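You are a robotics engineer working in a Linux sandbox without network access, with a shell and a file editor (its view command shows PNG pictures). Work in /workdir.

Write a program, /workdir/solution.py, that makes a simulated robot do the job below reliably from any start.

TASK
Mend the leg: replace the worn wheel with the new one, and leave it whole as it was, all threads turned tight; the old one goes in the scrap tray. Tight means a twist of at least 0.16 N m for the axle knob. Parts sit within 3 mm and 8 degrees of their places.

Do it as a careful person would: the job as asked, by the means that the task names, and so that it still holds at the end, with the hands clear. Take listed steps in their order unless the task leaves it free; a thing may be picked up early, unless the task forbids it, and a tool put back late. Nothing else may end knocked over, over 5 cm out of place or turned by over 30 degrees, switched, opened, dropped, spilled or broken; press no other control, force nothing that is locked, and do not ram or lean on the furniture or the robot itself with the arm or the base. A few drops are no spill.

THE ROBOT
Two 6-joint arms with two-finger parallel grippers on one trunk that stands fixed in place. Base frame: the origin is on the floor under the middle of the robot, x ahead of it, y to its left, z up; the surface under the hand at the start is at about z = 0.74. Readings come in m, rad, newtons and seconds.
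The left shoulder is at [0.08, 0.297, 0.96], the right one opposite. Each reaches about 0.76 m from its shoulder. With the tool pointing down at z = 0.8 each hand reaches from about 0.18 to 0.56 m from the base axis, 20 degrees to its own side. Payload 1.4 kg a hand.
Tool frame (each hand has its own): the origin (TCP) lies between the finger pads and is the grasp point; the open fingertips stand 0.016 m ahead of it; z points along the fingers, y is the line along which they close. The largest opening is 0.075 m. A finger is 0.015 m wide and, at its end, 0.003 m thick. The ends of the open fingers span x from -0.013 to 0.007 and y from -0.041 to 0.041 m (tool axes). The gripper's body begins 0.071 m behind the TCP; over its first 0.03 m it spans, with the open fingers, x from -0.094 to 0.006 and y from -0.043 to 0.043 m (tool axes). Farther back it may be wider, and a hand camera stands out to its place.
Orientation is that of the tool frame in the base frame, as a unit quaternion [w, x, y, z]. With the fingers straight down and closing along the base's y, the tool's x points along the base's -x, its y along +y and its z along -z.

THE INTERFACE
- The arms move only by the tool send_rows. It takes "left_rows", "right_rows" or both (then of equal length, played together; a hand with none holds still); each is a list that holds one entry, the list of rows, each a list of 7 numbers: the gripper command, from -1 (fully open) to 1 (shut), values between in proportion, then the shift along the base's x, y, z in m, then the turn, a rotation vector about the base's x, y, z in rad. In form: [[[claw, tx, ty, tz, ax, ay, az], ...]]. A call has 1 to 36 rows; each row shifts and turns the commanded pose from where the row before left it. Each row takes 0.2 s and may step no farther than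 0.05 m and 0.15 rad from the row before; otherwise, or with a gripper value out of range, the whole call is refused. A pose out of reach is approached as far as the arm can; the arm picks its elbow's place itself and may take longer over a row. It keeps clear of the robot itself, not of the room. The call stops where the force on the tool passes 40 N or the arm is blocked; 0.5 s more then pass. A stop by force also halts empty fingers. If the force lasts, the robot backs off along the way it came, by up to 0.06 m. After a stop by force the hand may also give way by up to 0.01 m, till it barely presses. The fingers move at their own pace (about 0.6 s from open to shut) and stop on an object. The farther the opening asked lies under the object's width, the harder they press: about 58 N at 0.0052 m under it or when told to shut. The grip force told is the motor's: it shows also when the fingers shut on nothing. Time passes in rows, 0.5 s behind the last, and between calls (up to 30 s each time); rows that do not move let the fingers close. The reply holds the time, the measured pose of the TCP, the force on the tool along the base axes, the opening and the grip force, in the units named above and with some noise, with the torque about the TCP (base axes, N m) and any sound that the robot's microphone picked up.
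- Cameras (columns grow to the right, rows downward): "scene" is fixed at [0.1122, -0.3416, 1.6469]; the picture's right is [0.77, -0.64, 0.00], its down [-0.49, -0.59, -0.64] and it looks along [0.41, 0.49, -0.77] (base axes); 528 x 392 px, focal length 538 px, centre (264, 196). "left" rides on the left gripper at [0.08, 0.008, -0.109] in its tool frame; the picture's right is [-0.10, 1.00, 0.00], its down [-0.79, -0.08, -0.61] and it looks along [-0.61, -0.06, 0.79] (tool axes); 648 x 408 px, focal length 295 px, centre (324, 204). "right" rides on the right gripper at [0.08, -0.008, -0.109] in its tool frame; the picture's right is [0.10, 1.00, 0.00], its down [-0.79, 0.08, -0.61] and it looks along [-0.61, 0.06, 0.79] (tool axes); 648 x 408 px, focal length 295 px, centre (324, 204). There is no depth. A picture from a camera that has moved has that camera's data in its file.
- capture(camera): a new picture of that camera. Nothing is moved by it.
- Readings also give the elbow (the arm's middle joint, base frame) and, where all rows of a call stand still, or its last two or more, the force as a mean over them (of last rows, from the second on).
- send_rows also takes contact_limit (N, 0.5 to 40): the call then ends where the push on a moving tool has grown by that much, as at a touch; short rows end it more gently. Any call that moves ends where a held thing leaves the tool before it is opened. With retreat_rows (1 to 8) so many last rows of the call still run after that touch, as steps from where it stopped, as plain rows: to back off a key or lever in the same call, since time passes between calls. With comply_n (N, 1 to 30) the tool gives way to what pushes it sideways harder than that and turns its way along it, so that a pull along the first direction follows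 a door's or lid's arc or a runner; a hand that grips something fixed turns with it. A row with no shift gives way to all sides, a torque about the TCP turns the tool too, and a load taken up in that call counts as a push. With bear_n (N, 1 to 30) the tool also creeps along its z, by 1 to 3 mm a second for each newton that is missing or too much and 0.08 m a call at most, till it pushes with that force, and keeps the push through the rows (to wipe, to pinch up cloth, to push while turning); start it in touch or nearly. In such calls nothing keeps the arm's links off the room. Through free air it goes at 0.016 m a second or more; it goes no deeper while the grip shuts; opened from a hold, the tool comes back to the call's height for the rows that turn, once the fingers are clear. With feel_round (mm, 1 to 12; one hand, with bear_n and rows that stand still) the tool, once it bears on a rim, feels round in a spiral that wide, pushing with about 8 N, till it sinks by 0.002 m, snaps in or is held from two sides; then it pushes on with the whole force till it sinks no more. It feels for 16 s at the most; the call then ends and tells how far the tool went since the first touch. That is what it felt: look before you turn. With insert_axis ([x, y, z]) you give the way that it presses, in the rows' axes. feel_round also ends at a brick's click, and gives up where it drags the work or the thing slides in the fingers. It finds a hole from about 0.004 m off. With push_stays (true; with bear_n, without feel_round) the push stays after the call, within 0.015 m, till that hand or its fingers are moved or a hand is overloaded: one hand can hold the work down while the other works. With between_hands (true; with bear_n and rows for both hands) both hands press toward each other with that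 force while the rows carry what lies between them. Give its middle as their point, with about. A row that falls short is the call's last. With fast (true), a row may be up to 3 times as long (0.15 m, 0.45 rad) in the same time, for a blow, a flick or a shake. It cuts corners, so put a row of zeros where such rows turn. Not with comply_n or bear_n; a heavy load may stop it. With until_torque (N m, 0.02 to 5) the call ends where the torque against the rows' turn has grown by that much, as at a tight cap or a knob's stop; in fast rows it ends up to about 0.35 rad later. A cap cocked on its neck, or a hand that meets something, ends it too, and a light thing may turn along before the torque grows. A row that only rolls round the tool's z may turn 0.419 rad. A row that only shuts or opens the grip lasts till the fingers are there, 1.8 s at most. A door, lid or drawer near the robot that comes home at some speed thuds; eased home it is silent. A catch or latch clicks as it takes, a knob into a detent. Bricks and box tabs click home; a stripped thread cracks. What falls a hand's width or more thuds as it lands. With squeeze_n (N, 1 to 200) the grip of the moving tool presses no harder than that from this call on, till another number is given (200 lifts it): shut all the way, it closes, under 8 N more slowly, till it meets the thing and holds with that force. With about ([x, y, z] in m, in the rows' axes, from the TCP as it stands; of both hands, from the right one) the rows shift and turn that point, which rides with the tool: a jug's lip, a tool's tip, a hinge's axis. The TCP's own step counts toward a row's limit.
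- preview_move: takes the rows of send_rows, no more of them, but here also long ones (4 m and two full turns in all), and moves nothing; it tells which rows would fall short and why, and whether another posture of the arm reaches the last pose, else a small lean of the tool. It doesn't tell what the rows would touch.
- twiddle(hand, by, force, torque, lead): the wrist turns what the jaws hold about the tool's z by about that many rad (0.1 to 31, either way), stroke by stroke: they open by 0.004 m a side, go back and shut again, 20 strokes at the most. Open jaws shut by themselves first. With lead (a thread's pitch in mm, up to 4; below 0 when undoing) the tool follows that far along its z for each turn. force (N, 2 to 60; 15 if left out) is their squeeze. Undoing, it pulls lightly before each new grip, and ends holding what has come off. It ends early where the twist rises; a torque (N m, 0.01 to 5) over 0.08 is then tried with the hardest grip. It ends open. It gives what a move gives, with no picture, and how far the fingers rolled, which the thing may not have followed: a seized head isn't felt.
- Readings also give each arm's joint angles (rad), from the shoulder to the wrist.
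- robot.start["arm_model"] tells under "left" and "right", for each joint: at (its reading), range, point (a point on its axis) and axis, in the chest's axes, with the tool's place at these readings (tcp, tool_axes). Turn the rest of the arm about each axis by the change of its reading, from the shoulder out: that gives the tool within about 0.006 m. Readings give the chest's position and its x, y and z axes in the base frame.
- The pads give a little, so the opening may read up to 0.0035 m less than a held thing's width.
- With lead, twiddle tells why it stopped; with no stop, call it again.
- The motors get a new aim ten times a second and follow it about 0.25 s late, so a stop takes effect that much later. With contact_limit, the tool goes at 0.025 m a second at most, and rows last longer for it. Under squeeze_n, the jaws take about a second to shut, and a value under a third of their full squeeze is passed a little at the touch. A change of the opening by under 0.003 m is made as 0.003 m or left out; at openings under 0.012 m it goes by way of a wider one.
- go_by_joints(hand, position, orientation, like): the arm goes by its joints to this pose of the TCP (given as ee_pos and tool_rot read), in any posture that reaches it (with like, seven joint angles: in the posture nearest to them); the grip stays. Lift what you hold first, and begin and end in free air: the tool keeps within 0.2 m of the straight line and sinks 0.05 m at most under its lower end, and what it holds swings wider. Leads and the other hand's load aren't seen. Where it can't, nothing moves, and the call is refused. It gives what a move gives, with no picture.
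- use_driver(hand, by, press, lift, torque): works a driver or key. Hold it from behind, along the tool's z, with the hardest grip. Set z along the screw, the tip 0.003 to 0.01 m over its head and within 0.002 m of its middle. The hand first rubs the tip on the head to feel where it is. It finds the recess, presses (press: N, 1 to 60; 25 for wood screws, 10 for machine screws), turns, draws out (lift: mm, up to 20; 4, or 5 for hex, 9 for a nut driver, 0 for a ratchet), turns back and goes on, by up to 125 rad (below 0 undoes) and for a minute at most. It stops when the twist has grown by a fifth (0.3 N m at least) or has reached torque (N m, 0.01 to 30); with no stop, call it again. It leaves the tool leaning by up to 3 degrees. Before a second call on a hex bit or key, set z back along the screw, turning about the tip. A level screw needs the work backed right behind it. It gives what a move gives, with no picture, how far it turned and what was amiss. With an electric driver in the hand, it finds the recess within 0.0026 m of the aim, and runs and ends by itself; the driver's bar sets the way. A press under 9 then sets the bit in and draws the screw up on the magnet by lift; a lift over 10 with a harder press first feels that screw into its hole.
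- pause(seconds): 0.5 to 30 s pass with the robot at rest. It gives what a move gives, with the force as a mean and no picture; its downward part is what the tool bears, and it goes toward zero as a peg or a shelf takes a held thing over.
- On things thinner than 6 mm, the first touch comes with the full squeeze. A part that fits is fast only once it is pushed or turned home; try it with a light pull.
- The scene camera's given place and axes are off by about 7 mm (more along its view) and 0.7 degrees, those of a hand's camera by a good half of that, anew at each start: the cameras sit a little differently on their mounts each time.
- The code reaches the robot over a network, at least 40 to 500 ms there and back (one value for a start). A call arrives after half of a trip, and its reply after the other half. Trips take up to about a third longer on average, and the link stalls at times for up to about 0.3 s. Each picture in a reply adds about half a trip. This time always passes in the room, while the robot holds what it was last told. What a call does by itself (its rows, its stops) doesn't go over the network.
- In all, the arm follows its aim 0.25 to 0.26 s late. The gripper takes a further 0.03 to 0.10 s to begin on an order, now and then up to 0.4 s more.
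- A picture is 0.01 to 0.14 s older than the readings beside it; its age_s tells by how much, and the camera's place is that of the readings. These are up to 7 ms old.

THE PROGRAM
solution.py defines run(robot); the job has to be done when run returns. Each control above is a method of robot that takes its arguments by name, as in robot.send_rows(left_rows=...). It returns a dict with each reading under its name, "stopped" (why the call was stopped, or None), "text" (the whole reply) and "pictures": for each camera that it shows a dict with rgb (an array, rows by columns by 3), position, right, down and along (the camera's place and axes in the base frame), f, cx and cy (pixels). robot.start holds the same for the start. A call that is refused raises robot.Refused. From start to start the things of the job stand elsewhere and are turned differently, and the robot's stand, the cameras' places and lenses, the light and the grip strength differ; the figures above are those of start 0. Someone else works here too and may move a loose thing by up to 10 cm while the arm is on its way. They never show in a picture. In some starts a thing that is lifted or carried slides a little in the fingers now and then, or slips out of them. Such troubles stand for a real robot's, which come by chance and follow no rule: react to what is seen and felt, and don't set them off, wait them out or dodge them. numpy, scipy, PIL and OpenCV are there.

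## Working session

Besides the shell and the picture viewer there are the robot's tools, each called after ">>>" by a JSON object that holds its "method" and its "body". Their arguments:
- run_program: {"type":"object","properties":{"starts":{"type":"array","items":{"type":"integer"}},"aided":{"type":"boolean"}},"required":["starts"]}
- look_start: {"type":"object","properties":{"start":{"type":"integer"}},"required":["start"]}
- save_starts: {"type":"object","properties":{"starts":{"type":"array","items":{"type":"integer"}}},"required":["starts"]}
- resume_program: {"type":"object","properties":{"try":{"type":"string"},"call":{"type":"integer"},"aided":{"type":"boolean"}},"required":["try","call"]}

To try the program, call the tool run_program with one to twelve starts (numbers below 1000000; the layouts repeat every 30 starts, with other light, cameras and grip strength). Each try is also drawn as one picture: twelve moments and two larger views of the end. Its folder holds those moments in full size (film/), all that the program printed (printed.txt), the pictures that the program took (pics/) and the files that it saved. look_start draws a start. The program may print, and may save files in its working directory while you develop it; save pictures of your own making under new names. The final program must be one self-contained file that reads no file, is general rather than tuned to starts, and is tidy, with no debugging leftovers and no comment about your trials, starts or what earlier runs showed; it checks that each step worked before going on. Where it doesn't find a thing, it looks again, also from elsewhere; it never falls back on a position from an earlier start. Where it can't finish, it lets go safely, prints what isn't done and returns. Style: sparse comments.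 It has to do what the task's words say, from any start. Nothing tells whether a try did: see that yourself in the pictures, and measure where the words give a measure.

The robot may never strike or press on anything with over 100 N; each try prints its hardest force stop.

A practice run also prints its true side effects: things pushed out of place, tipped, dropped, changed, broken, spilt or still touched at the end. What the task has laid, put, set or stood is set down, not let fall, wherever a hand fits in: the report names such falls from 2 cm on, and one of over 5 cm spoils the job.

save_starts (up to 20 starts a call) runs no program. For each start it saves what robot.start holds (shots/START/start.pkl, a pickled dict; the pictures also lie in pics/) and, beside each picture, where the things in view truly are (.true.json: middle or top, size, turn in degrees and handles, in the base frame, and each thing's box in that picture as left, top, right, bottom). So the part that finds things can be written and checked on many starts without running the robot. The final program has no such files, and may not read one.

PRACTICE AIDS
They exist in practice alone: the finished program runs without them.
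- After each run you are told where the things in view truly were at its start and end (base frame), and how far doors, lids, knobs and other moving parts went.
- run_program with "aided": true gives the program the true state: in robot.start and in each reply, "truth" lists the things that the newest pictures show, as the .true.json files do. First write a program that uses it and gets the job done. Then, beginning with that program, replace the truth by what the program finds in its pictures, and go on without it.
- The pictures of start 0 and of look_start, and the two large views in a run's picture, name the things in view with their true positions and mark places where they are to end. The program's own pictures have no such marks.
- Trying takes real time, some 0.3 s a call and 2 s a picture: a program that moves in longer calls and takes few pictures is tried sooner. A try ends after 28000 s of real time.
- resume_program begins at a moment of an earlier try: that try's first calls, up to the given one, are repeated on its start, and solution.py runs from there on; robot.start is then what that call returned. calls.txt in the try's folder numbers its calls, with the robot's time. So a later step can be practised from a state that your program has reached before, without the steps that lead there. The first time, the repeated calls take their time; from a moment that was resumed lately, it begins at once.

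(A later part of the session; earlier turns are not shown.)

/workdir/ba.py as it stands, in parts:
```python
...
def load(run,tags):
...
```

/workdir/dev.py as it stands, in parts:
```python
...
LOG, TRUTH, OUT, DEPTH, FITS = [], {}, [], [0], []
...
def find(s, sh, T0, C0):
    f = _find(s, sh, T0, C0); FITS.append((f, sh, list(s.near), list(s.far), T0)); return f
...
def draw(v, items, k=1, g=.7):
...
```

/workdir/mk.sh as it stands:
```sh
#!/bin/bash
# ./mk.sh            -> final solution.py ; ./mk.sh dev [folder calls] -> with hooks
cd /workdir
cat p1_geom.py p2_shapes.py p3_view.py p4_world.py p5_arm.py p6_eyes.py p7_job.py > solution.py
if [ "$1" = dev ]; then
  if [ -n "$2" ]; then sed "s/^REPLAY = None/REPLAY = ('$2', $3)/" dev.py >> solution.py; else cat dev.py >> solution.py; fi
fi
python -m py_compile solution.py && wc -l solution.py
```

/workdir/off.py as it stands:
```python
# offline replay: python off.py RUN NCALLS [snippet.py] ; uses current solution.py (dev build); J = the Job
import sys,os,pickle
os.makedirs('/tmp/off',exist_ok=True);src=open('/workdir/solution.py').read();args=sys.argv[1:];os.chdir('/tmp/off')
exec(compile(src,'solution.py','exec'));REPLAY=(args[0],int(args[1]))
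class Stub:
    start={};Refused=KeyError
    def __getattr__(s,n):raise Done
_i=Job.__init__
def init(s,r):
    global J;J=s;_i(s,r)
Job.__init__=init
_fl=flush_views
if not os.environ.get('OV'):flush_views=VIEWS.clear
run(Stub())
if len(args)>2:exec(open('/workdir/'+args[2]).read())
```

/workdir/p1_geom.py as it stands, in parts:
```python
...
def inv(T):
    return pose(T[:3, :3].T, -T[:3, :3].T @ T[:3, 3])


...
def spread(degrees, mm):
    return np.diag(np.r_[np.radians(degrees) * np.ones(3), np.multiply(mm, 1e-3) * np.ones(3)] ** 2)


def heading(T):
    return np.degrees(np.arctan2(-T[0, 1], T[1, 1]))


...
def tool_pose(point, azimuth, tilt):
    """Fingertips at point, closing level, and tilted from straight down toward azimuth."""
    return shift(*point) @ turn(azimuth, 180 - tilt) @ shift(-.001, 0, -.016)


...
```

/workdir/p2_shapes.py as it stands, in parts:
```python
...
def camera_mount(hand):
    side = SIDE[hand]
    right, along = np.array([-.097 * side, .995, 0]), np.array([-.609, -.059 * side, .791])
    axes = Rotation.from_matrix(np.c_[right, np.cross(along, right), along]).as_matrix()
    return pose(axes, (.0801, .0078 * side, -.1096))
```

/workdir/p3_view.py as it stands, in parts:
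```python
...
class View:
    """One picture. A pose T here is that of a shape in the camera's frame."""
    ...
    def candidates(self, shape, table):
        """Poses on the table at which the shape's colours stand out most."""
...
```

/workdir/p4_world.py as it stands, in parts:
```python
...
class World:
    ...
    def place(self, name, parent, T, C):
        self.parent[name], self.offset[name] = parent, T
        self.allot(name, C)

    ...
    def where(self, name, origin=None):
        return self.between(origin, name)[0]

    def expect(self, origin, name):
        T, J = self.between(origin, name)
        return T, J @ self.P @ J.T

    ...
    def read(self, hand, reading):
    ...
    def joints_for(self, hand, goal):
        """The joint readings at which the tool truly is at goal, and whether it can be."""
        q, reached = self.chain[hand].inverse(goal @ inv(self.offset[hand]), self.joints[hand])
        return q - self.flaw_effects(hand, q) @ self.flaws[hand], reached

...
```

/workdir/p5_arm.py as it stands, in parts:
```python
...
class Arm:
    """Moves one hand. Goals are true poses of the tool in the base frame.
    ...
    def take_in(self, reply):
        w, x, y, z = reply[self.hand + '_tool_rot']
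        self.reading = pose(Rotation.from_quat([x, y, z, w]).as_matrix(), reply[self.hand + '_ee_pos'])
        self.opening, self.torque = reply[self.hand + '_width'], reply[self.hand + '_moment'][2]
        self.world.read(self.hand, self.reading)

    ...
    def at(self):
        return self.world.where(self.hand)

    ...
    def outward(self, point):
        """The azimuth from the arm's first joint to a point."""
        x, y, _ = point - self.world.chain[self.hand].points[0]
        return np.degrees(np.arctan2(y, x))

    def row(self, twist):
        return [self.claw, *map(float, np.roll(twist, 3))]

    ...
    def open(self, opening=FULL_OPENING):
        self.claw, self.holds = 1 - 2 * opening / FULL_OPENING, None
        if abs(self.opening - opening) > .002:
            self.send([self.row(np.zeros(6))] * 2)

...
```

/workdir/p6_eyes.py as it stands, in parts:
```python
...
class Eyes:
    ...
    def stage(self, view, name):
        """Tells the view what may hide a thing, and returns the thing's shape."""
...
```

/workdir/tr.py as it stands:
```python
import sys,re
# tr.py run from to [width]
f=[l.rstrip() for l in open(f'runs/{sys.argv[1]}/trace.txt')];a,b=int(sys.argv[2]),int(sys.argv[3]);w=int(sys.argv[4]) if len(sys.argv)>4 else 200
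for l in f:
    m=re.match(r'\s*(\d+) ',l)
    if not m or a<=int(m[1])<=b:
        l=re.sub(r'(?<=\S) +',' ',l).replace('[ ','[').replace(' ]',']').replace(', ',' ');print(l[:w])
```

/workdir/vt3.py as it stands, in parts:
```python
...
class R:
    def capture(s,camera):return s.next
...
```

```bash
cd /workdir; python tr.py 014_start1 214 338 235 | cut -c1-235 | head -90
```

```text
214 see r worn wheel 0.65/208 innov [1. 0. -0.4] [-0.1 -0.3 -4.5] | in leg [225.5 0.6 4.3] lean 0.1 yaw -32.3 | true [548. -235. 744.] tilt 0 yaw -94.0 est [548.3 -235.5 744.9] -98.6
214 put_on new wheel
214 plan new wheel [0.457 -0.029 0.798]
214 withdraw right
215 r t327 n3 at [541.1 -236.6 918.3] az7.6 lag [-2.6 -1.3 0.4] [-0.4 0.1 -0.1] f [-0.5 0.0 -0.9] [0.0 0.03 0.04] w53.7
216 r t329 n8 at [298.1 -250.8 1018.6] az10.0 lag [1.2 -0.1 3.] [-0.1 -0.7 0.] f [0.4 0.3 -0.1] [-0.02 -0.04 0.0] w53.7
216 take left new wheel
216 grasp left new wheel
216 approach left new wheel 0.0
217 l t331 n2 at [296.4 251.8 1014.1] az-10.0 lag [0.6 0. -0.9] [0. 0.1 -0.1] f [0.0 0.0 0.1] [-0.01 -0.02 0.03] w54.0
218 l t333 n8 at [539.8 287.4 919.5] az-1.7 lag [0.9 -1.2 1.5] [-0. -0.2 -0.4] f [-4.8 0.0 -1.8] [-0.01 -0.03 -0.02] w54.0
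219 l t334 n2 at [539.4 288.2 860.7] az-1.6 lag [0.5 -0.3 3.2] [-0. -0.3 -0.2] f [0.8 -0.3 0.3] [-0.03 0.04 0.0] w54.0
220 see l new wheel 0.67/185 innov [1.5 -0.5 -2.6] [-0.1 -0. -0.1] | in leg [-256.4 207.3 -0.5] lean 0.1 yaw 66.2 | true [546. 288. 740.] tilt 0 yaw -104.0 est [544.2 288.8 740.7] -0.1
221 l t335 n2 at [540.1 288.5 821.3] az-1.6 lag [-0.2 -0.4 4.2] [0.1 -0.4 -0.3] f [1.4 -0.8 0.6] [-0.01 0.02 -0.01] w54.0
222 see l new wheel 0.64/198 innov [-0.1 -0.3 0.3] [-0. -0.3 -0.] | in leg [-256.5 207.4 -0.5] lean 0.1 yaw 66.2 | true [546. 288. 740.] tilt 0 yaw -104.0 est [544. 289.1 740.8] -0.1
223 l t337 n1 at [539.5 289.6 790.6] az-1.7 lag [-0.5 0.8 3.4] [0.1 -0.1 -0.3] f [0.8 -0.9 1.0] [0.0 0.02 0.04] w54.0 {'contact_limit': 9}
224 see l new wheel 0.62/182 innov [-0.2 0.1 -0.1] [-0. -0.1 -0.] | in leg [-256.6 207.4 -0.5] lean 0.1 yaw 66.2 | true [546. 288. 740.] tilt 0 yaw -104.0 est [543.9 289.3 740.9] -0.1
225 l t339 n1 at [539.2 289.5 786.1] az-1.2 lag [-0.7 0.4 -1.2] [-0.1 0.4 0.1] f [-0.4 0.3 1.3] [-0.04 0.04 -0.04] w54.0
226 l t339 n1 at [541.3 289.9 786.8] az-1.1 lag [1.4 0.1 -0.4] [0.2 -0.2 0.1] f [1.0 0.1 0.4] [-0.04 0.02 -0.01] w54.0
227 l t340 n1 at [540.6 288.9 786.7] az-1.2 lag [0.7 -0.4 -0.5] [-0.1 -0.1 0.1] f [0.0 -0.3 0.1] [0.01 -0.01 0.01] w54.0
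227 clasp left new wheel
228 l t342 n3 at [540.4 288.5 786.] az-1.2 lag [0.5 -0.9 -1.2] [-0.2 -0.2 0.1] f [-1.2 -0.1 0.2] [-0.02 -0.03 -0.01] w32.4 {'squeeze_n': 55}
229 l t342 n1 at [534.2 288.4 807.7] az-1.2 lag [-6.3 -0. -13.5] [-0.1 1.9 -0.] f [0.7 0.7 -2.7] [0.02 -0.03 -0.01] w32.4
229 mount left 0.057
230 l t344 n4 at [532.4 288.7 938.4] az-1.1 lag [-1.8 0.6 0.4] [-0. 0.8 0.1] f [-3.3 0.6 -3.5] [0.02 -0.07 0.0] w32.4
231 l t346 n10 at [458.3 -28.1 945.9] az-39.3 lag [3.4 -1.8 5.9] [-0.1 -0. 0.2] f [-2.4 2.5 -2.4] [-0.05 -0.02 -0.02] w32.4
231 watch right
232 r t348 n2 at [297.9 -250.5 1018.] az9.9 lag [0.9 -0. 2.6] [-0.3 -0.7 -0.] f [-0.5 -0.1 0.0] [-0.02 -0.02 0.02] w74.5
233 r t350 n8 at [391.9 -194.6 973.4] az69.2 lag [-1.8 0.4 2.9] [-0.2 -0.1 -0.3] f [-1.9 -0.6 -1.1] [0.01 0.02 -0.07] w74.5
234 see l leg 0.63/21 innov [-3.3 -2.5 0.1] [-0. 0. -1.8] | true [429. 32. 803.] tilt 0 yaw -67.0 est [453.5 -27. 740.8] -68.2
234 see l new wheel 0.56/153 innov [-0.2 -0.6 0.3] [0.4 -0.1 0.] | in leg [1.8 3. 154.8] lean 1.0 yaw 29.9 inhand [10.9 0.4 43.7] | true [458. -28. 891.] tilt 2 yaw -143.0 est [457.3 -27.9 895.6] -38.3
235 see r leg 0.61/212 innov [4.7 2.6 -0.8] [0.1 -0.3 1.8] | true [429. 32. 803.] tilt 0 yaw -67.0 est [455.1 -28.6 740.8] -66.8
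235 see r new wheel 0.66/172 innov [-2. 0.8 -2.6] [0.4 0.8 -0.] | in leg [1. 1.8 153.1] lean 1.1 yaw 28.7 inhand [11.2 0.3 43.6] | true [458. -28. 891.] tilt 2 yaw -143.0 est [458.5 -29. 893.7] -38.2
236 l t352 n1 at [454. -27. 932.6] az-39.6 lag [0.5 -0.1 -1.1] [0.7 0.8 0.2] f [3.7 -3.6 -0.5] [0.06 0.0 -0.01] w32.4
236 sink [0.454 -0.027 0.92] {'steer': True}
237 l t353 n1 at [453.8 -25.9 926.4] az-39.6 lag [0.2 1. -2.3] [1. 1.2 0.1] f [1.6 -1.2 -1.1] [0.01 0.0 0.02] w32.4
238 l t354 n1 at [453.7 -26.7 921.2] az-39.7 lag [-0.2 -0.2 -3.5] [0.4 0.7 -0.1] f [3.0 -3.9 -0.2] [0.02 0.01 -0.01] w32.4
239 see l leg 0.59/18 innov [0. -2. 0.1] [0. -0. -0.4] | true [429. 32. 803.] tilt 0 yaw -67.0 est [455.3 -28.7 740.8] -67.0
239 see l new wheel 0.58/159 innov [0.3 0.1 -0.] [0.1 -0.4 0.] | in leg [-0.3 0.8 135.3] lean 0.5 yaw 28.4 inhand [11.1 0.4 43.6] | true [457. -27. 874.] tilt 1 yaw -143.0 est [456.4 -28.3 876.1] -38.7
240 see r leg 0.61/208 innov [0.4 0.2 0.3] [0. 0. 0.4] | true [429. 32. 803.] tilt 0 yaw -67.0 est [455.4 -28.9 740.8] -66.9
240 see r new wheel 0.68/176 innov [-0.4 0.5 -0.3] [-0.1 0.7 -0.] | in leg [-0.6 0.9 135.1] lean 0.7 yaw 28.2 inhand [11.1 0.3 43.6] | true [457. -27. 874.] tilt 1 yaw -143.0 est [456.4 -28. 875.9] -38.6
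240 sink [0.453 -0.027 0.909] {'steer': True}
241 l t355 n1 at [453.3 -25.3 917.6] az-39.7 lag [0.3 1.5 0.7] [0.1 0.2 0.1] f [3.8 -4.5 -1.2] [0.05 -0.02 0.04] w32.4
242 l t356 n1 at [452.7 -25.4 913.3] az-39.6 lag [-0.7 1.1 0.5] [0.1 0.4 0.1] f [-1.2 1.3 -1.0] [0.02 0.0 0.01] w32.4
243 l t357 n1 at [452.2 -25.7 913.1] az-39.6 lag [-1.4 0.5 4.3] [-0.2 -0.1 0.1] f [3.2 -2.2 0.7] [0.01 0.0 0.01] w32.4
244 l t358 n1 at [451.9 -26.5 912.6] az-39.7 lag [-1.5 0.2 7.9] [-0.2 -0.1 -0.] f [3.1 -1.8 1.8] [0.02 0.05 -0.03] w32.4
245 l t358 n1 at [453.4 -27.2 915.9] az-39.8 lag [0.4 -0.2 4.2] [-0.4 -0.3 -0.] f [-1.5 1.2 -2.1] [-0.04 0.02 -0.04] w32.4
246 see l leg 0.63/18 innov [0. -1.6 0.1] [0. 0. -0.6] | true [429. 32. 803.] tilt 0 yaw -67.0 est [455.1 -28.8 740.9] -67.0
246 see l new wheel 0.57/158 innov [0.3 0. -0.] [0. -0.4 0.] | in leg [1.3 1.2 130.5] lean 0.9 yaw 28.2 inhand [11.1 0.4 43.6] | true [457. -28. 869.] tilt 0 yaw -143.0 est [457.1 -29.7 871.3] -38.7
247 see r leg 0.58/197 innov [0.2 0.2 0.1] [0. -0. 0.3] | true [429. 32. 803.] tilt 0 yaw -67.0 est [455.1 -28.8 740.9] -66.9
247 see r new wheel 0.70/179 innov [-0.7 0.5 -0.] [-0.4 0.5 -0.] | in leg [0.7 1.3 130.5] lean 0.8 yaw 28.1 inhand [11.1 0.3 43.6] | true [457. -28. 869.] tilt 0 yaw -143.0 est [457. -29.1 871.3] -38.7
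247 draw_up left
248 l t361 n1 at [454.4 -27.7 935.3] az-39.6 lag [1.4 -0.9 5.6] [-0.4 -0.6 0.1] f [2.4 -2.8 -0.7] [0.02 0.03 -0.04] w32.4 {'contact_limit': 10}
249 l t362 n1 at [455.7 -28.5 945.4] az-39.7 lag [2.9 -1.4 5.8] [-0.6 -0.7 0.1] f [-3.0 1.6 -2.8] [0.0 0.01 -0.01] w32.4
249 watch right
250 r t362 n1 at [392.5 -196.3 973.7] az69.5 lag [-0.3 -0.5 3.2] [-0. -0.4 0.] f [-0.3 -0.1 0.7] [-0.02 0.02 0.01] w74.5
251 see l leg 0.54/23 innov [-1.1 -0.5 0.1] [-0. 0. -0.8] | true [429. 32. 803.] tilt 0 yaw -67.0 est [455.1 -28.6 740.8] -66.9
251 see l new wheel 0.56/154 innov [0.3 0. -0.] [0. -0.4 0.] | in leg [3.7 1.8 160.5] lean 1.3 yaw 28.2 inhand [11.1 0.3 43.6] | true [459. -30. 900.] tilt 1 yaw -143.0 est [458.7 -31.6 901.3] -38.7
252 see r leg 0.61/209 innov [0.8 0.1 0.2] [-0. 0. 0.2] | true [429. 32. 803.] tilt 0 yaw -67.0 est [455.1 -28.8 740.8] -66.9
252 see r new wheel 0.68/171 innov [-0.5 0.5 -0.1] [-0. 0.5 -0.] | in leg [3.5 1.8 160.5] lean 1.2 yaw 28.2 inhand [11.1 0.3 43.5] | true [459. -30. 900.] tilt 1 yaw -143.0 est [458.7 -31.4 901.2] -38.7
253 l t364 n1 at [453.9 -27.4 932.5] az-39.9 lag [1.2 -0.2 -1.1] [0.1 0.3 -0.1] f [0.9 -1.5 -2.0] [0.04 0.01 -0.02] w32.4
253 sink [0.453 -0.027 0.921] {'steer': True}
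254 l t365 n1 at [455.2 -27.8 928.2] az-39.7 lag [1.8 -1.5 -0.3] [0.3 0.1 -0.] f [-3.3 2.7 -2.5] [-0.03 0.02 -0.01] w32.4
255 l t366 n1 at [454.3 -26.4 924.2] az-39.8 lag [1.9 1.1 -0.3] [0. -0. 0.1] f [5.5 -4.5 -0.7] [0.05 0.04 0.01] w32.4
256 l t367 n1 at [452.4 -26.4 921.1] az-39.8 lag [-1.4 -0.4 0.6] [-0.1 -0.1 -0.2] f [2.2 -1.6 -0.6] [0.02 0.0 -0.04] w32.4
257 see l leg 0.67/19 innov [0. -0.3 0.1] [-0. -0. -0.1] | true [429. 32. 803.] tilt 0 yaw -67.0 est [455.1 -28.7 740.8] -66.9
257 see l new wheel 0.57/157 innov [0.3 0. -0.1] [0. -0.3 0.] | in leg [-0. -0.1 134.9] lean 0.3 yaw 28.0 inhand [11.1 0.3 43.6] | true [456. -28. 874.] tilt 0 yaw -144.0 est [455.4 -28.9 875.6] -38.9
258 see r leg 0.61/203 innov [0.3 0. 0.2] [-0. 0. 0.2] | true [429. 32. 803.] tilt 0 yaw -67.0 est [455.1 -28.7 740.8] -66.9
258 see r new wheel 0.68/175 innov [-0.5 0.3 -0.2] [-0. 0.5 -0.] | in leg [-0.3 -0.1 134.8] lean 0.2 yaw 28.0 inhand [11.1 0.3 43.5] | true [456. -28. 874.] tilt 0 yaw -144.0 est [455.4 -28.7 875.5] -38.9
258 sink [0.453 -0.027 0.909] {'steer': True}
259 l t368 n1 at [453. -26.4 916.9] az-39.8 lag [0. 0.5 0.6] [-0.1 -0.1 -0.] f [-0.6 1.2 -1.9] [0.06 0.0 0.01] w32.4
260 l t369 n1 at [453.2 -26.6 911.9] az-39.8 lag [0.2 0.3 -0.4] [-0. 0.1 -0.1] f [1.9 -0.9 -0.5] [-0.01 0.01 -0.01] w32.4
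261 l t370 n1 at [453.6 -27.3 910.8] az-39.8 lag [0.3 -0.8 2.5] [-0.3 -0.2 -0.1] f [0.8 -1.7 0.6] [0.02 0.03 -0.01] w32.4
262 l t371 n1 at [453.1 -27.4 910.4] az-39.8 lag [-0. -0.7 6.1] [-0.6 -0.5 -0.1] f [1.2 -0.9 0.6] [0.01 -0.01 -0.06] w32.4
263 l t372 n1 at [452. -27.2 915.1] az-39.9 lag [-1.1 -0.5 3.8] [-0.2 -0.4 -0.2] f [-5.3 4.4 -4.1] [-0.06 -0.02 0.04] w32.4
264 see l leg 0.60/17 innov [0. -0.3 0.] [-0. -0. -0.2] | true [429. 32. 803.] tilt 0 yaw -67.0 est [455.1 -28.7 740.7] -66.9
264 see l new wheel 0.57/158 innov [0.3 0.1 -0.1] [0.1 -0.3 0.] | in leg [0.7 -0.2 130.] lean 0.7 yaw 27.9 inhand [11.1 0.4 43.6] | true [456. -29. 870.] tilt 0 yaw -144.0 est [455.6 -29.6 870.7] -39.0
265 see r leg 0.59/197 innov [0.2 0. 0.2] [-0. 0. 0.2] | true [429. 32. 803.] tilt 0 yaw -67.0 est [455.1 -28.7 740.7] -66.9
265 see r new wheel 0.69/174 innov [-0.2 0.3 0.5] [-0.2 0.3 -0.] | in leg [0.5 -0.1 130.4] lean 0.6 yaw 27.9 inhand [11.1 0.3 43.6] | true [456. -29. 870.] tilt 0 yaw -144.0 est [455.6 -29.4 871.1] -38.9
265 draw_up left
266 l t374 n1 at [452.6 -27.2 933.9] az-39.8 lag [-0.4 -0.4 4.4] [-0.3 -0.4 0.1] f [0.5 0.8 -1.2] [0.01 0.02 -0.04] w32.4 {'contact_limit': 10}
267 l t375 n1 at [454. -28.3 945.2] az-39.8 lag [-0.2 -1.2 5.7] [-0.4 -0.5 -0.1] f [-3.0 1.2 -2.6] [-0.01 0.01 0.0] w32.4
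267 watch right
268 see l leg 0.52/22 innov [-0.2 -0.4 0.1] [-0. -0. -0.9] | true [429. 32. 803.] tilt 0 yaw -67.0 est [455. -28.7 740.7] -66.9
268 see l new wheel 0.56/154 innov [0.2 0. 0.] [0.1 -0.2 0.] | in leg [2.7 1.1 159.4] lean 1.0 yaw 28.0 inhand [11.1 0.4 43.6] | true [458. -30. 898.] tilt 1 yaw -144.0 est [457.6 -31. 900.1] -38.9
269 see r leg 0.60/206 innov [0.2 -0.1 0.1] [-0. 0. 0.1] | true [429. 32. 803.] tilt 0 yaw -67.0 est [455. -28.7 740.7] -66.9
269 see r new wheel 0.67/165 innov [-0.4 0.3 -0.6] [0.1 0.4 -0.] | in leg [2.7 1.1 159.1] lean 0.9 yaw 27.9 inhand [11.1 0.4 43.5] | true [458. -30. 898.] tilt 1 yaw -144.0 est [457.6 -30.9 899.7] -38.9
270 l t376 n1 at [452.3 -26.6 928.3] az-39.8 lag [-2. 0.3 -5.2] [0.5 0.5 -0.1] f [2.3 -2.8 -1.4] [-0.02 0.04 0.02] w32.4
270 sink [0.455 -0.027 0.92] {'steer': True}
271 l t377 n1 at [453.6 -27.7 928.5] az-39.7 lag [-0.8 -0.9 4.2] [0.1 0. -0.1] f [1.2 -1.2 -1.0] [-0.02 0.0 -0.03] w32.4
```

```bash
cd /workdir; python tr.py 014_start1 0 30 235 | grep "see" | cut -c1-235 | tail -3; python tr.py 014_start1 271 338 200 | grep -v " leg 0" | grep -v "see l" | sed 's/lag.*f \[/f [/' | cut -c1-210
```

```text
 22 see r knob 0.68/72 innov [0.1 -0.2 -0.1] [0.2 -0. -7.7] | in leg [0. 0.1 112.5] lean 0.0 yaw 98.8 | true [456. -30. 852.] tilt 0 yaw 31.0 est [457. -29.8 853.3] 32.6
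 29 see r leg 0.67/251 innov [0.1 0.9 -0.1] [-0. 0.1 0.1] | true [429. 32. 803.] tilt 0 yaw -67.0 est [456.9 -29.8 740.8] -66.3
 29 see r knob 0.71/71 innov [-0.2 0. 0.1] [-0.1 -0.1 1.3] | in leg [-0. -0. 112.9] lean 0.0 yaw -133.0 | true [456. -30. 854.] tilt 0 yaw 160.0 est [457. -29.7 853.7] 160.7
271 l t377 n1 at [453.6 -27.7 928.5] az-39.7 f [1.2 -1.2 -1.0] [-0.02 0.0 -0.03] w32.4
272 l t378 n1 at [453.7 -27. 923.4] az-39.7 f [1.2 -1.0 -0.9] [0.02 0.01 0.05] w32.4
273 l t379 n1 at [454. -27.5 920.7] az-39.7 f [3.7 -2.2 -2.0] [0.02 0.01 0.01] w32.4
275 see r new wheel 0.68/179 innov [-0.4 0.1 -0.3] [0. 0.4 -0.] | in leg [1.3 0.5 134.5] lean 0.0 yaw 27.9 inhand [11.1 0.4 43.6] | true [457. -30. 874.] tilt 1 yaw -144.0 est [456.4 -29.9 875.1] -39.
275 sink [0.455 -0.027 0.908] {'steer': True}
276 l t380 n1 at [454.2 -27.3 916.3] az-39.8 f [4.8 -4.1 -0.7] [0.03 0.01 -0.03] w32.4
277 l t381 n1 at [453.8 -26.7 911.8] az-39.7 f [0.7 -1.4 -0.9] [0.05 0.03 0.0] w32.4
278 l t382 n1 at [454. -27. 911.2] az-39.4 f [1.7 -1.3 -0.4] [0.03 0.02 0.0] w32.4
279 l t383 n1 at [453.7 -27. 910.8] az-39.5 f [-0.2 -0.4 2.0] [0.04 0.01 0.0] w32.4
280 l t384 n1 at [454.1 -26.5 913.9] az-39.5 f [-2.5 1.6 -2.5] [-0.03 0.02 0.0] w32.4
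282 see r new wheel 0.68/177 innov [-0.1 0. 0.3] [-0.2 0.3 -0.] | in leg [0.7 1.7 128.4] lean 0.6 yaw 28.2 inhand [11.1 0.4 43.6] | true [458. -29. 868.] tilt 0 yaw -143.0 est [457.2 -28.8 869.] -38.7
282 draw_up left
283 l t386 n1 at [453.9 -26.7 933.4] az-39.4 f [-1.0 1.9 -2.9] [-0.04 -0.01 0.02] w32.4 {'contact_limit': 10}
284 l t387 n1 at [454.1 -25.8 942.] az-39.4 f [-5.8 4.3 -3.7] [-0.03 -0.06 0.02] w32.4
284 watch right
286 see r new wheel 0.65/164 innov [0.1 0.3 0.7] [0. 0.2 -0.] | in leg [0.2 1.7 156.9] lean 0.8 yaw 28.2 inhand [11. 0.4 43.6] | true [458. -28. 897.] tilt 0 yaw -143.0 est [457. -28.3 897.5] -38.6
287 l t388 n1 at [453.8 -25.5 931.1] az-39.3 f [4.8 -4.5 -0.4] [0.01 0.05 -0.01] w32.4
287 sink [0.453 -0.025 0.92] {'steer': True}
288 l t389 n1 at [453.4 -25.3 927.8] az-39.4 f [1.3 -1.2 0.1] [0.02 0.01 -0.02] w32.4
289 l t390 n1 at [453. -24.7 924.] az-39.4 f [-2.8 1.2 -2.3] [-0.05 0.04 0.03] w32.4
290 l t391 n1 at [452.9 -25. 919.7] az-39.4 f [3.3 -2.6 -0.9] [-0.01 0.02 0.02] w32.4
292 see r new wheel 0.68/170 innov [-0.5 0.2 -0.6] [-0.2 0.3 -0.] | in leg [-1.4 1.1 133.3] lean 0.1 yaw 28.2 inhand [11. 0.4 43.6] | true [456. -27. 872.] tilt 0 yaw -143.0 est [455.6 -27.2 873.9] -3
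292 sink [0.453 -0.025 0.908] {'steer': True}
293 l t393 n1 at [453. -24.7 916.1] az-39.8 f [1.5 -0.4 -1.9] [0.02 0.03 0.01] w32.4
294 l t394 n1 at [453.6 -25.2 912.6] az-39.7 f [1.9 -1.4 0.1] [0.0 0.04 -0.01] w32.4
295 l t394 n1 at [453.2 -24.7 912.3] az-39.8 f [1.1 -1.1 -0.2] [0.02 0.0 -0.01] w32.4
296 l t395 n1 at [452.6 -25.2 911.8] az-39.7 f [-2.5 2.4 0.5] [0.01 -0.01 0.0] w32.4
297 l t396 n1 at [452.6 -25. 914.3] az-39.8 f [-2.6 1.4 -1.6] [0.04 -0.04 -0.02] w32.4
299 see r new wheel 0.69/176 innov [-0.4 0.2 0.1] [-0.3 0.3 -0.] | in leg [-1.3 1.6 128.7] lean 0.5 yaw 27.8 inhand [11. 0.4 43.6] | true [457. -27. 868.] tilt 0 yaw -144.0 est [456.1 -27. 869.3] -39.
299 draw_up left
300 l t398 n1 at [454.3 -27.4 935.] az-39.8 f [-3.1 1.8 -3.2] [0.0 0.0 -0.04] w32.4 {'contact_limit': 10}
301 l t399 n1 at [452.6 -26.7 944.] az-39.7 f [-4.4 3.4 -4.1] [-0.04 0.01 0.03] w32.4
301 watch right
303 see r new wheel 0.65/163 innov [-1.4 0.5 -0.6] [0.1 0.5 -0.] | in leg [2.9 -1.1 158.7] lean 0.8 yaw 28.0 inhand [11.1 0.4 43.6] | true [456. -30. 897.] tilt 0 yaw -144.0 est [455.2 -31.1 899.2] -3
304 l t401 n1 at [450.9 -26.4 932.] az-39.6 f [1.7 -2.8 -1.7] [-0.02 0.02 -0.01] w32.4
304 sink [0.451 -0.026 0.92] {'steer': True}
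305 l t402 n1 at [451.4 -26.8 929.5] az-39.7 f [1.6 -1.5 -1.9] [0.04 0.01 -0.02] w32.4
306 l t403 n1 at [450.7 -26.2 925.] az-39.6 f [1.6 -1.4 -1.0] [0.04 0.03 0.0] w32.4
307 l t404 n1 at [450.5 -25.9 922.3] az-40.0 f [1.5 -0.9 0.1] [0.03 0.02 0.01] w32.4
308 l t404 n1 at [450.7 -26.6 918.1] az-40.1 f [4.5 -4.2 -0.2] [0.04 0.04 0.01] w32.4
310 see r new wheel 0.68/171 innov [-0.9 0.2 -0.5] [-0.1 0.5 -0.] | in leg [-0.7 -1.8 131.7] lean 0.1 yaw 27.6 inhand [11.1 0.4 43.6] | true [454. -28. 870.] tilt 1 yaw -144.0 est [453.2 -28.2 872.2] 
310 sink [0.451 -0.026 0.908] {'steer': True}
311 l t406 n1 at [451.1 -25.9 912.9] az-39.9 f [5.7 -4.0 -0.6] [0.03 0.06 -0.03] w32.4
312 l t407 n1 at [452.5 -26.3 911.] az-39.9 f [4.3 -4.9 1.1] [0.01 0.02 -0.03] w32.4
313 l t408 n1 at [452.4 -26.9 905.6] az-39.7 f [2.0 -1.1 -0.7] [0.0 0.0 -0.04] w32.4
313 sink [0.452 -0.026 0.83]
314 l t408 n1 at [452.2 -26.6 901.1] az-39.6 f [1.5 -1.8 -1.6] [-0.01 0.01 0.01] w32.4
315 l t409 n1 at [451.9 -26.5 898.5] az-39.7 f [3.7 -2.2 -0.5] [0.01 0.05 0.0] w32.4
316 l t410 n1 at [452.1 -26.5 893.2] az-39.6 f [0.4 -1.7 0.1] [0.01 0.04 0.0] w32.4
317 l t411 n1 at [452.1 -26.6 889.7] az-39.6 f [1.8 -1.8 -2.2] [0.0 -0.02 0.04] w32.4
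318 l t412 n1 at [452. -26.5 884.8] az-39.6 f [1.5 -0.9 -1.0] [-0.01 -0.01 0.0] w32.4
319 l t413 n1 at [451.9 -26.5 881.2] az-39.6 f [2.6 -2.2 -0.8] [-0.01 0.04 -0.04] w32.4
320 l t414 n1 at [452. -26.7 876.8] az-39.6 f [2.4 -2.3 -0.4] [-0.02 0.03 0.06] w32.4
321 l t414 n1 at [452. -26.8 873.] az-39.6 f [0.7 -1.9 -0.9] [0.02 0.01 0.02] w32.4
322 l t415 n1 at [451.9 -26.6 869.6] az-39.6 f [2.6 -1.8 -1.7] [-0.04 0.06 -0.01] w32.4
323 l t416 n1 at [452.1 -26.8 866.4] az-39.6 f [0.9 -0.8 -1.7] [0.01 -0.03 -0.02] w32.4
324 l t417 n1 at [451.8 -26.9 862.6] az-39.7 f [1.9 -0.9 -1.1] [0.03 0.05 0.0] w32.4
325 l t418 n1 at [451.7 -26.9 859.9] az-39.7 f [0.1 -1.1 -1.4] [0.01 -0.03 -0.01] w32.4
326 l t418 n1 at [451.7 -26.6 856.2] az-39.7 f [2.0 -1.2 -1.1] [0.0 0.0 0.02] w32.4
327 l t419 n1 at [451.7 -27. 852.7] az-39.7 f [1.7 -1.8 -1.1] [0.01 0.04 0.01] w32.4
328 l t420 n1 at [451.7 -26.8 850.2] az-39.7 f [1.6 -0.5 -0.8] [0.03 0.02 0.02] w32.4
329 l t421 n1 at [451.5 -26.7 847.8] az-39.7 f [-0.2 -0.4 -1.2] [-0.05 0.01 0.0] w32.4
330 l t422 n1 at [451.7 -26.9 844.] az-39.7 f [-0.6 -0.3 -1.3] [0.03 0.02 0.07] w32.4
331 l t422 n1 at [451.7 -27. 843.] az-39.7 f [0.7 -1.2 1.2] [0.03 0.06 0.01] w32.4
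332 l t423 n1 at [451.8 -27.2 842.8] az-39.7 f [0.8 -1.0 4.6] [0.04 0.08 -0.05] w32.4
333 l t424 n1 at [451.7 -27.1 843.5] az-39.7 f [0.8 -0.9 -0.9] [0.0 0.02 -0.02] w32.4
335 see r new wheel 0.65/165 innov [-0.6 -0.3 -0.1] [0.1 0.3 -0.] | in leg [0.4 0.3 57.8] lean 1.0 yaw 27.7 inhand [11.1 0.4 43.5] | true [456. -29. 797.] tilt 1 yaw -144.0 est [455.1 -28.5 798.1] -39
335 withdraw right
336 r t427 n8 at [296.9 -252.5 1015.9] az10.1 f [-0.4 -0.7 -1.8] [0.01 -0.05 0.02] w74.5
336 let_go left new wheel
337 l t428 n2 at [452.6 -25.7 843.] az-39.7 f [0.6 -0.6 0.4] [0.02 0.04 0.03] w54.3
338 l t429 n2 at [453.7 -27.9 899.2] az-39.7 f [3.3 -3.4 0.8] [0.03 0.03 -0.05] w54.3
338 put_on cover
338 plan cover [0.455 -0.028 0.837]
338 withdraw left
```

```bash
cd /workdir
cat > extra.py <<'E'
_send = Arm.send
def send(arm, rows, **k):
    if len(LOG) == 244 and not k:
        r = arm.robot.send_rows(left_rows=[[arm.row(np.zeros(6))] * 2], bear_n=5, feel_round=3, insert_axis=[0, 0, -1])
        arm.take_in(r); print(r['text'][-900:]); print(1e3 * arm.at[:3, 3])
        r = arm.robot.capture(camera='right'); print([(t['name'], t['centre'], t['tilt']) for t in r['truth']])
        _send(arm, [arm.row(np.zeros(6))] * 2); print(1e3 * arm.at[:3, 3], LOG[-1][2]['left_force'])
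        for i in range(5):
            _send(arm, [arm.row(np.r_[0, 0, 0, 0, 0, .004])]); print(1e3 * arm.at[:3, 3], LOG[-1][2]['left_force'])
        raise Done
    return _send(arm, rows, **k)
Arm.send = send
E
./mk.sh dev 014_start1 244; sed -n 242,247p runs/014_start1/calls.txt | cut -c1-150
```

```text
1341 solution.py
242 356.0 s send_rows
243 356.8 s send_rows
244 357.6 s send_rows
245 358.4 s send_rows
246 358.5 s capture
247 359.0 s capture
```

>>> {"method": "resume_program", "body": {"try": "014_start1", "call": 244, "aided": true}}

```text
start 1: the program ran to its end; ended at 396 s after 2 calls; force stops 0; side effects: leg wheel is still touched; picture: runs/016_start1/film.png
truly, at the start (base frame, m): clamped rollator leg middle [0.429, 0.032, 0.803], turned -67.0 degrees; new wheel middle [0.546, 0.288, 0.76], turned -104.0 degrees; hub cover middle [0.456, -0.03, 0.844], turned -67.0 degrees; axle knob middle [0.456, -0.03, 0.862], turned -67.0 degrees; worn wheel middle [0.456, -0.03, 0.817], turned -67.0 degrees; leg scrap top [0.552, -0.233, 0.744], turned -99.0 degrees
truly, at the end (base frame, m): clamped rollator leg middle [0.429, 0.032, 0.803], turned -67.0 degrees; new wheel middle [0.456, -0.03, 0.817], turned -144.0 degrees; hub cover middle [0.281, -0.058, 0.747], turned -54.0 degrees; axle knob middle [0.339, -0.163, 0.749], turned -36.0 degrees; worn wheel middle [0.548, -0.235, 0.764], turned -94.0 degrees; leg scrap top [0.552, -0.233, 0.744], turned -99.0 degrees; scrap tray middle [0.552, -0.233, 0.754], turned -99.0 degrees; rollator leg leaflet middle [0.805, -0.003, 0.873], turned -100.0 degrees
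an force: [-1.05, 0.86, 2.96]
left_moment: [0.02, 0.06, -0.02]
left_width: 0.0324
left_gripper_force: 53.6
left_joint angles: [0.691, 0.93, 0.0, 0.997, 0.904, 1.534, 0.0]
left_elbow: [0.238, 0.1518, 1.1179]
right_ee_pos: [0.3903, -0.1953, 0.9725]
right_tool_rot: [0.241, -0.528, 0.795, 0.179]
right_force: [-0.4, 0.8, -0.2]
right_mean force: [-0.43, 0.1, -0.19]
right_moment: [0.0, 0.01, 0.0]
right_width: 0.0745
right_gripper_force: 0.0
right_joint angles: [0.154, 0.08, 0.0, 1.806, 0.932, 1.044, -0.93]
right_elbow: [0.101, -0.294, 1.223]
left joints allow a turn about the tool's z of: [2.094, -2.094]
the left tool went since the first touch: [0.0006, -0.0036, -0.0687]
chest position: [-0.0, -0.0001, 0.96]
chest axes: [[1.0, 0.0, 0.0], [0.0, 1.0, 0.0], [0.0, 0.0, 1.0]]
stopped in row 2 (left hand): it sank and bears again, or is held from two sides; the commanded pose is now the measured one
[451.9 -30.1 844. ]
^^^^^^^^^^^^
  File "solution.py", line 1111, in mount
    if not arm.sink(over(AXLE_TIP - .003), steer=True):
           ~~~~~~~~^^^^^^^^^^^^^^^^^^^^^^^^^^^^^^^^^^^
  File "solution.py", line 1285, in g
    try: r = f(self, *a, **k)
             ~^^^^^^^^^^^^^^^
  File "solution.py", line 723, in sink
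    self.go(shift(z=level + stalled * self.STEP - .001) @ goal)
    ~~~~~~~^^^^^^^^^^^^^^^^^^^^^^^^^^^^^^^^^^^^^^^^^^^^^^^^^^^^
  File "solution.py", line 692, in go
    return self.send(rows, **options)
           ~~~~~~~~~^^^^^^^^^^^^^^^^^
  File "<string>", line 6, in send
KeyError: 'centre'

calls 246 pics 51 misses 3
```

```bash
cd /workdir; rm extra.py; ./mk.sh dev; python tr.py 014_start12 0 16 200; cat > sn.py <<'E'
W=J.world;E=J.eyes
pic=pickle.load(open('/workdir/runs/014_start12/log.pkl','rb'))['log'][5][2]['pictures']
h=list(pic)[0];print(h)
arm=J.arms[h]
v=View(pic[h]);v.hand,v.camera=h,h+' camera';W.read(h,v.place@inv(camera_mount(h)))
print(TRUTH['clamped rollator leg'],TRUTH['axle knob'])
name='leg';anywhere=spread((.1,.1,6),(25,25,.2));W.place(name,'table',np.eye(4),anywhere)
items=[]
for T in v.candidates(E.stage(v,name),W.where('table',v.camera)):
    W.place(name,'table',T,anywhere);sh=E.stage(v,name);f=v.find(sh,*W.expect(v.camera,name))
    F=W.where(v.camera,'table')@f.T if f.T is not None else np.eye(4)
    print(1e3*T[:2,3],heading(T),'->',1e3*F[:3,3],round(heading(F)),round(f.score,2),round(f.support))
    if not items: items=[(f,sh,list(v.near),list(v.far))]
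cv2.imwrite('/workdir/v/a.jpg',draw(v,items,2))
E
python off.py 014_start12 5 sn.py
```

```text
1341 solution.py
  0 survey
  0 withdraw left 0
  1 l t1 n3 at [298.2 249.8 1016.5] az-9.9 lag [1.4 -0.3 0.8] [-0.1 0.2 0.2] f [2.1 -1.2 1.7] [0.02 0.05 0.03] w75.0
  2 cal left True 0.82
  2 withdraw left
  2 withdraw right 0
  3 r t2 n1 at [396. -299.5 916.3] az0.3 lag [-1.6 0.9 -1.7] [0. 0.1 0.1] f [-0.7 -0.1 -1.1] [0.02 -0.01 0.05] w75.0
  4 r t4 n5 at [297. -251.1 1015.7] az9.7 lag [0.1 -0.4 -0.] [0.1 -0. -0.2] f [1.9 0.4 1.4] [-0.04 0.02 0.0] w75.0
  5 cal right True 0.81
  5 withdraw right
  5 locate leg left right
  5 withdraw left 0
  6 MISS l leg
  6 MISS l leg 0.22/116
  6 withdraw left
  6 withdraw right 0
  7 MISS r leg
  7 MISS r leg 0.17/58
  7 withdraw right
  7 withdraw left 1
  8 l t13 n4 at [356.5 319. 1016.1] az14.9 lag [-1.7 -0.5 0.2] [-0. -0. -0.1] f [-1.9 -0.9 -1.2] [0.01 -0.01 -0.04] w75.0
  9 MISS l leg
  9 see l leg 0.62/370 | true [516. 83. 803.] tilt 0 yaw -89.0 est [529.9 18.1 739.1] -87.0
  9 withdraw left
 10 l t17 n4 at [299.1 249.9 1016.3] az-10.1 lag [2. -1.4 0.5] [-0.3 -0.3 -0.3] f [1.7 0.3 0.1] [0.0 0.01 0.02] w75.0
 10 locate leg right left
 10 withdraw right 0
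 11 see r leg 0.60/223 innov [6.2 -16.3 0.8] [-1.1 0.3 -3.1] | true [516. 83. 803.] tilt 0 yaw -89.0 est [517.7 11.6 739.3] -89.3
 11 withdraw right
 11 locate new wheel left right
 11 withdraw left 0
 12 l t18 n1 at [297.2 249.8 1015.8] az-10.3 lag [0.2 -0.6 0.1] [-0.4 -0. -0.2] f [1.2 0.2 0.2] [0.0 0.01 -0.01] w75.0
 13 MISS l new wheel
 13 see l new wheel 0.79/243 | in leg [-315. -36.9 -0.1] lean 0.0 yaw 89.5 | true [475. 323. 740.] tilt 0 yaw -98.0 est [478.6 326.6 739.2] -0.0
 13 withdraw left
 13 locate tray right left
 13 withdraw right 0
 14 MISS r tray
 14 see r tray 0.57/117 | true [511. -210. 754.] tilt 0 yaw -91.0 est [506. -214.5 739.3] -1.4
 14 withdraw right
 14 clear_away knob
 14 plan knob
 14 withdraw right
 14 take left knob
 14 unscrew left
 14 grasp left knob -36
 14 approach left knob -36
 15 l t22 n2 at [297.1 249.8 1017.] az-10.7 lag [-0.2 -0.5 -0.3] [-0.1 0.3 -0.3] f [0.2 0.2 0.1] [0.04 -0.02 -0.05] w52.0
 16 l t24 n10 at [493.3 31. 930.6] az-89.4 lag [-2.7 2.7 -1.9] [0.6 0.9 0.3] f [-4.4 2.1 -0.7] [-0.02 0.03 0.01] w52.0
calls 5 pics 2 misses 0
left
{'name': 'clamped rollator leg', 'centre': [0.516, 0.083, 0.803], 'size': [0.265, 0.1, 0.126], 'yaw': -89.0, 'tilt': 0, 'foot_top_z': [0.74, 0.866], 'call': 5} {'name': 'axle knob', 'centre': [0.517, 0.015, 0.862], 'size': [0.033, 0.033, 0.019], 'yaw': -89.0, 'tilt': 0, 'foot_top_z': [0.852, 0.871], 'call': 5}
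[ 447.  177.] 108.0 -> [472.6 176.1  -5.9] 97 0.19 101
[ 664. -572.] 168.0 -> [ 687.8 -596.    71.5] 175 0.29 81
[ 664. -572.] -84.00000000000003 -> [ 713.8 -616.9   79.3] -75 0.24 80
[ 664. -572.] -12.000000000000032 -> [ 768.2 -567.8   67.4] -5 0.26 81
[ 447.  191.] 84.0 -> [ 474.3  210.9    4.3] 89 0.22 116
[ 664. -572.] -48.000000000000036 -> [ 805.5 -552.6   86.8] -46 0.19 48
[ 657. -565.] -108.00000000000001 -> [ 672.5 -602.1   68.6] -106 0.23 66
```

View /workdir/v/a.jpg

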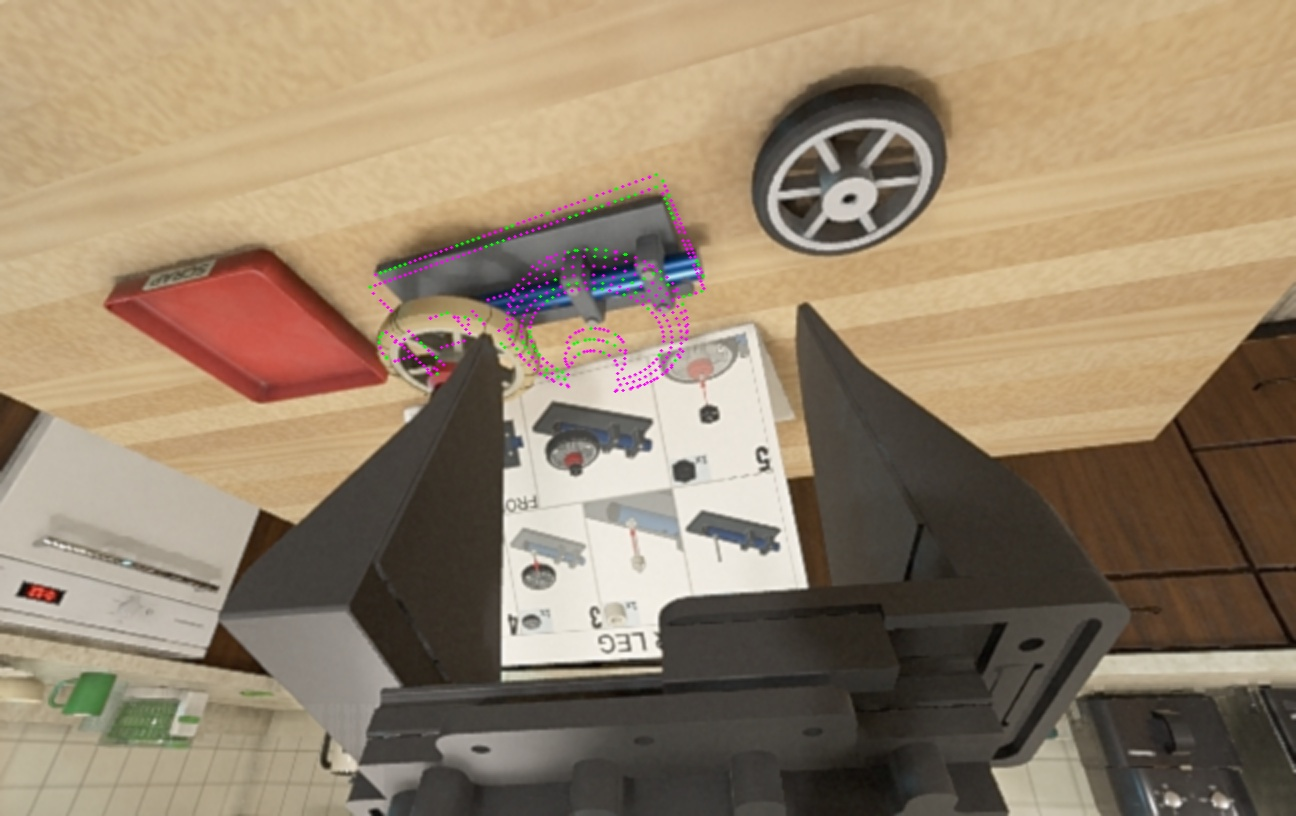

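```bash
cd /workdir; cat > sn.py <<'E'
W=J.world;arm=J.arms['left'];W.flaws['left'][:6]=0
for x,y,name in((.46,-.03,'axle'),(.517,.015,'axle'),(.52,-.02,'axle'),(.57,.39,'wheel'),(.66,.33,'wheel'),(.46,-.16,'axle')):
    print(name,x,y,'d',round(np.hypot(x-.06,y-.3),3))
    for tilt in (10,18,26,34,42):
        o=[]
        for z,sw in ((.80,0),(.857,0),(.857,-66),(.857,66),(.857,-36),(.857,36),(.93,0),(.93,-36)):
            q,ok=W.joints_for('left',tool_pose((x,y,z),arm.outward((x,y,z))+sw,tilt));o.append(f'{np.degrees(q[2]):4.0f}' if ok else '   -')
        print('  ',tilt,*o)
import glob,json
for s in range(30):
    t={k['name']:k for f in glob.glob(f'/workdir/shots/{s}/pics/*.true.json') for k in (lambda d:d if isinstance(d,list) else d['things'])(json.load(open(f)))}
    k=t['axle knob'];c=k.get('centre') or k.get('middle');print(s,c[:2],round(min(np.hypot(c[0]-.06,c[1]-sy) for sy in(.3,-.3)),2),round(np.hypot(c[0]-.06,c[1]-.3),2),end=' | ')
E
python off.py 014_start12 5 sn.py
```

```text
calls 5 pics 2 misses 0
axle 0.46 -0.03 d 0.519
   10   33    -    -    -    -    -    -    -
   18   61   52   32   32   47   47   20    -
   26   78   71   45   45   65   65   56   47
   34   92   86   54   54   78   78   75   65
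   42  103   99   61   61   89   89   89   78
axle 0.517 0.015 d 0.539
   10    -    -    -    -    -    -    -    -
   18   49   36    -    -   25   25    -    -
   26   69   62   21   21   54   54   44   28
   34   85   79   40   40   69   69   66   55
   42   97   92   49   49   82   82   82   70
axle 0.52 -0.02 d 0.56
   10    -    -    -    -    -    -    -    -
   18   25    -    -    -    -    -    -    -
   26   58   49    -    -   37   37    -    -
   34   76   70    -    -   59   59   56   40
   42   89   85   29   29   73   73   74   60
wheel 0.57 0.39 d 0.518
   10   34    -    -    -    -    -    -    -
   18   61   52   33   33   47   47   22    -
   26   78   72   46   46   65   65   57   48
   34   92   87   55   55   78   78   75   65
   42  103   99   61   61   89   89   89   78
wheel 0.66 0.33 d 0.601
   10    -    -    -    -    -    -    -    -
   18    -    -    -    -    -    -    -    -
   26    -    -    -    -    -    -    -    -
   34   56   47    -    -   21   21    -    -
   42   73   68    -    -   52   52   55   31
axle 0.46 -0.16 d 0.61
   10    -    -    -    -    -    -    -    -
   18    -    -    -    -    -    -    -    -
   26    -    -    -    -    -    -    -    -
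   34   50   40    -    -    -    -    -    -
   42   69   64    -    -   46   46   50    -
0 [0.48, 0.055] 0.49 0.49 | 1 [0.456, -0.03] 0.48 0.52 | 2 [0.463, -0.028] 0.49 0.52 | 3 [0.413, -0.003] 0.46 0.47 | 4 [0.406, -0.054] 0.42 0.5 | 5 [0.475, -0.02] 0.5 0.52 | 6 [0.392, -0.053] 0.41 0.48 | 7 [0.4, -0.124] 0.38 0.54 | 8 [0.408, -0.031] 0.44 0.48 | 9 [0.429, -0.16] 0.39 0.59 | 10 [0.451, -0.06] 0.46 0.53 | 11 [0.393, 0.099] 0.39 0.39 | 12 [0.517, 0.015] 0.54 0.54 | 13 [0.478, -0.083] 0.47 0.57 | 14 [0.454, -0.024] 0.48 0.51 | 15 [0.469, -0.034] 0.49 0.53 | 16 [0.331, -0.045] 0.37 0.44 | 17 [0.477, -0.037] 0.49 0.54 | 18 [0.514, 0.06] 0.51 0.51 | 19 [0.41, -0.065] 0.42 0.51 | 20 [0.464, -0.079] 0.46 0.55 | 21 [0.49, -0.095] 0.48 0.58 | 22 [0.436, -0.143] 0.41 0.58 | 23 [0.418, 0.069] 0.43 0.43 | 24 [0.46, -0.145] 0.43 0.6 | 25 [0.424, -0.045] 0.44 0.5 | 26 [0.483, 0.08] 0.48 0.48 | 27 [0.429, -0.047] 0.45 0.51 | 28 [0.488, -0.047] 0.5 0.55 | 29 [0.517, 0.05] 0.52 0.52 | 
```

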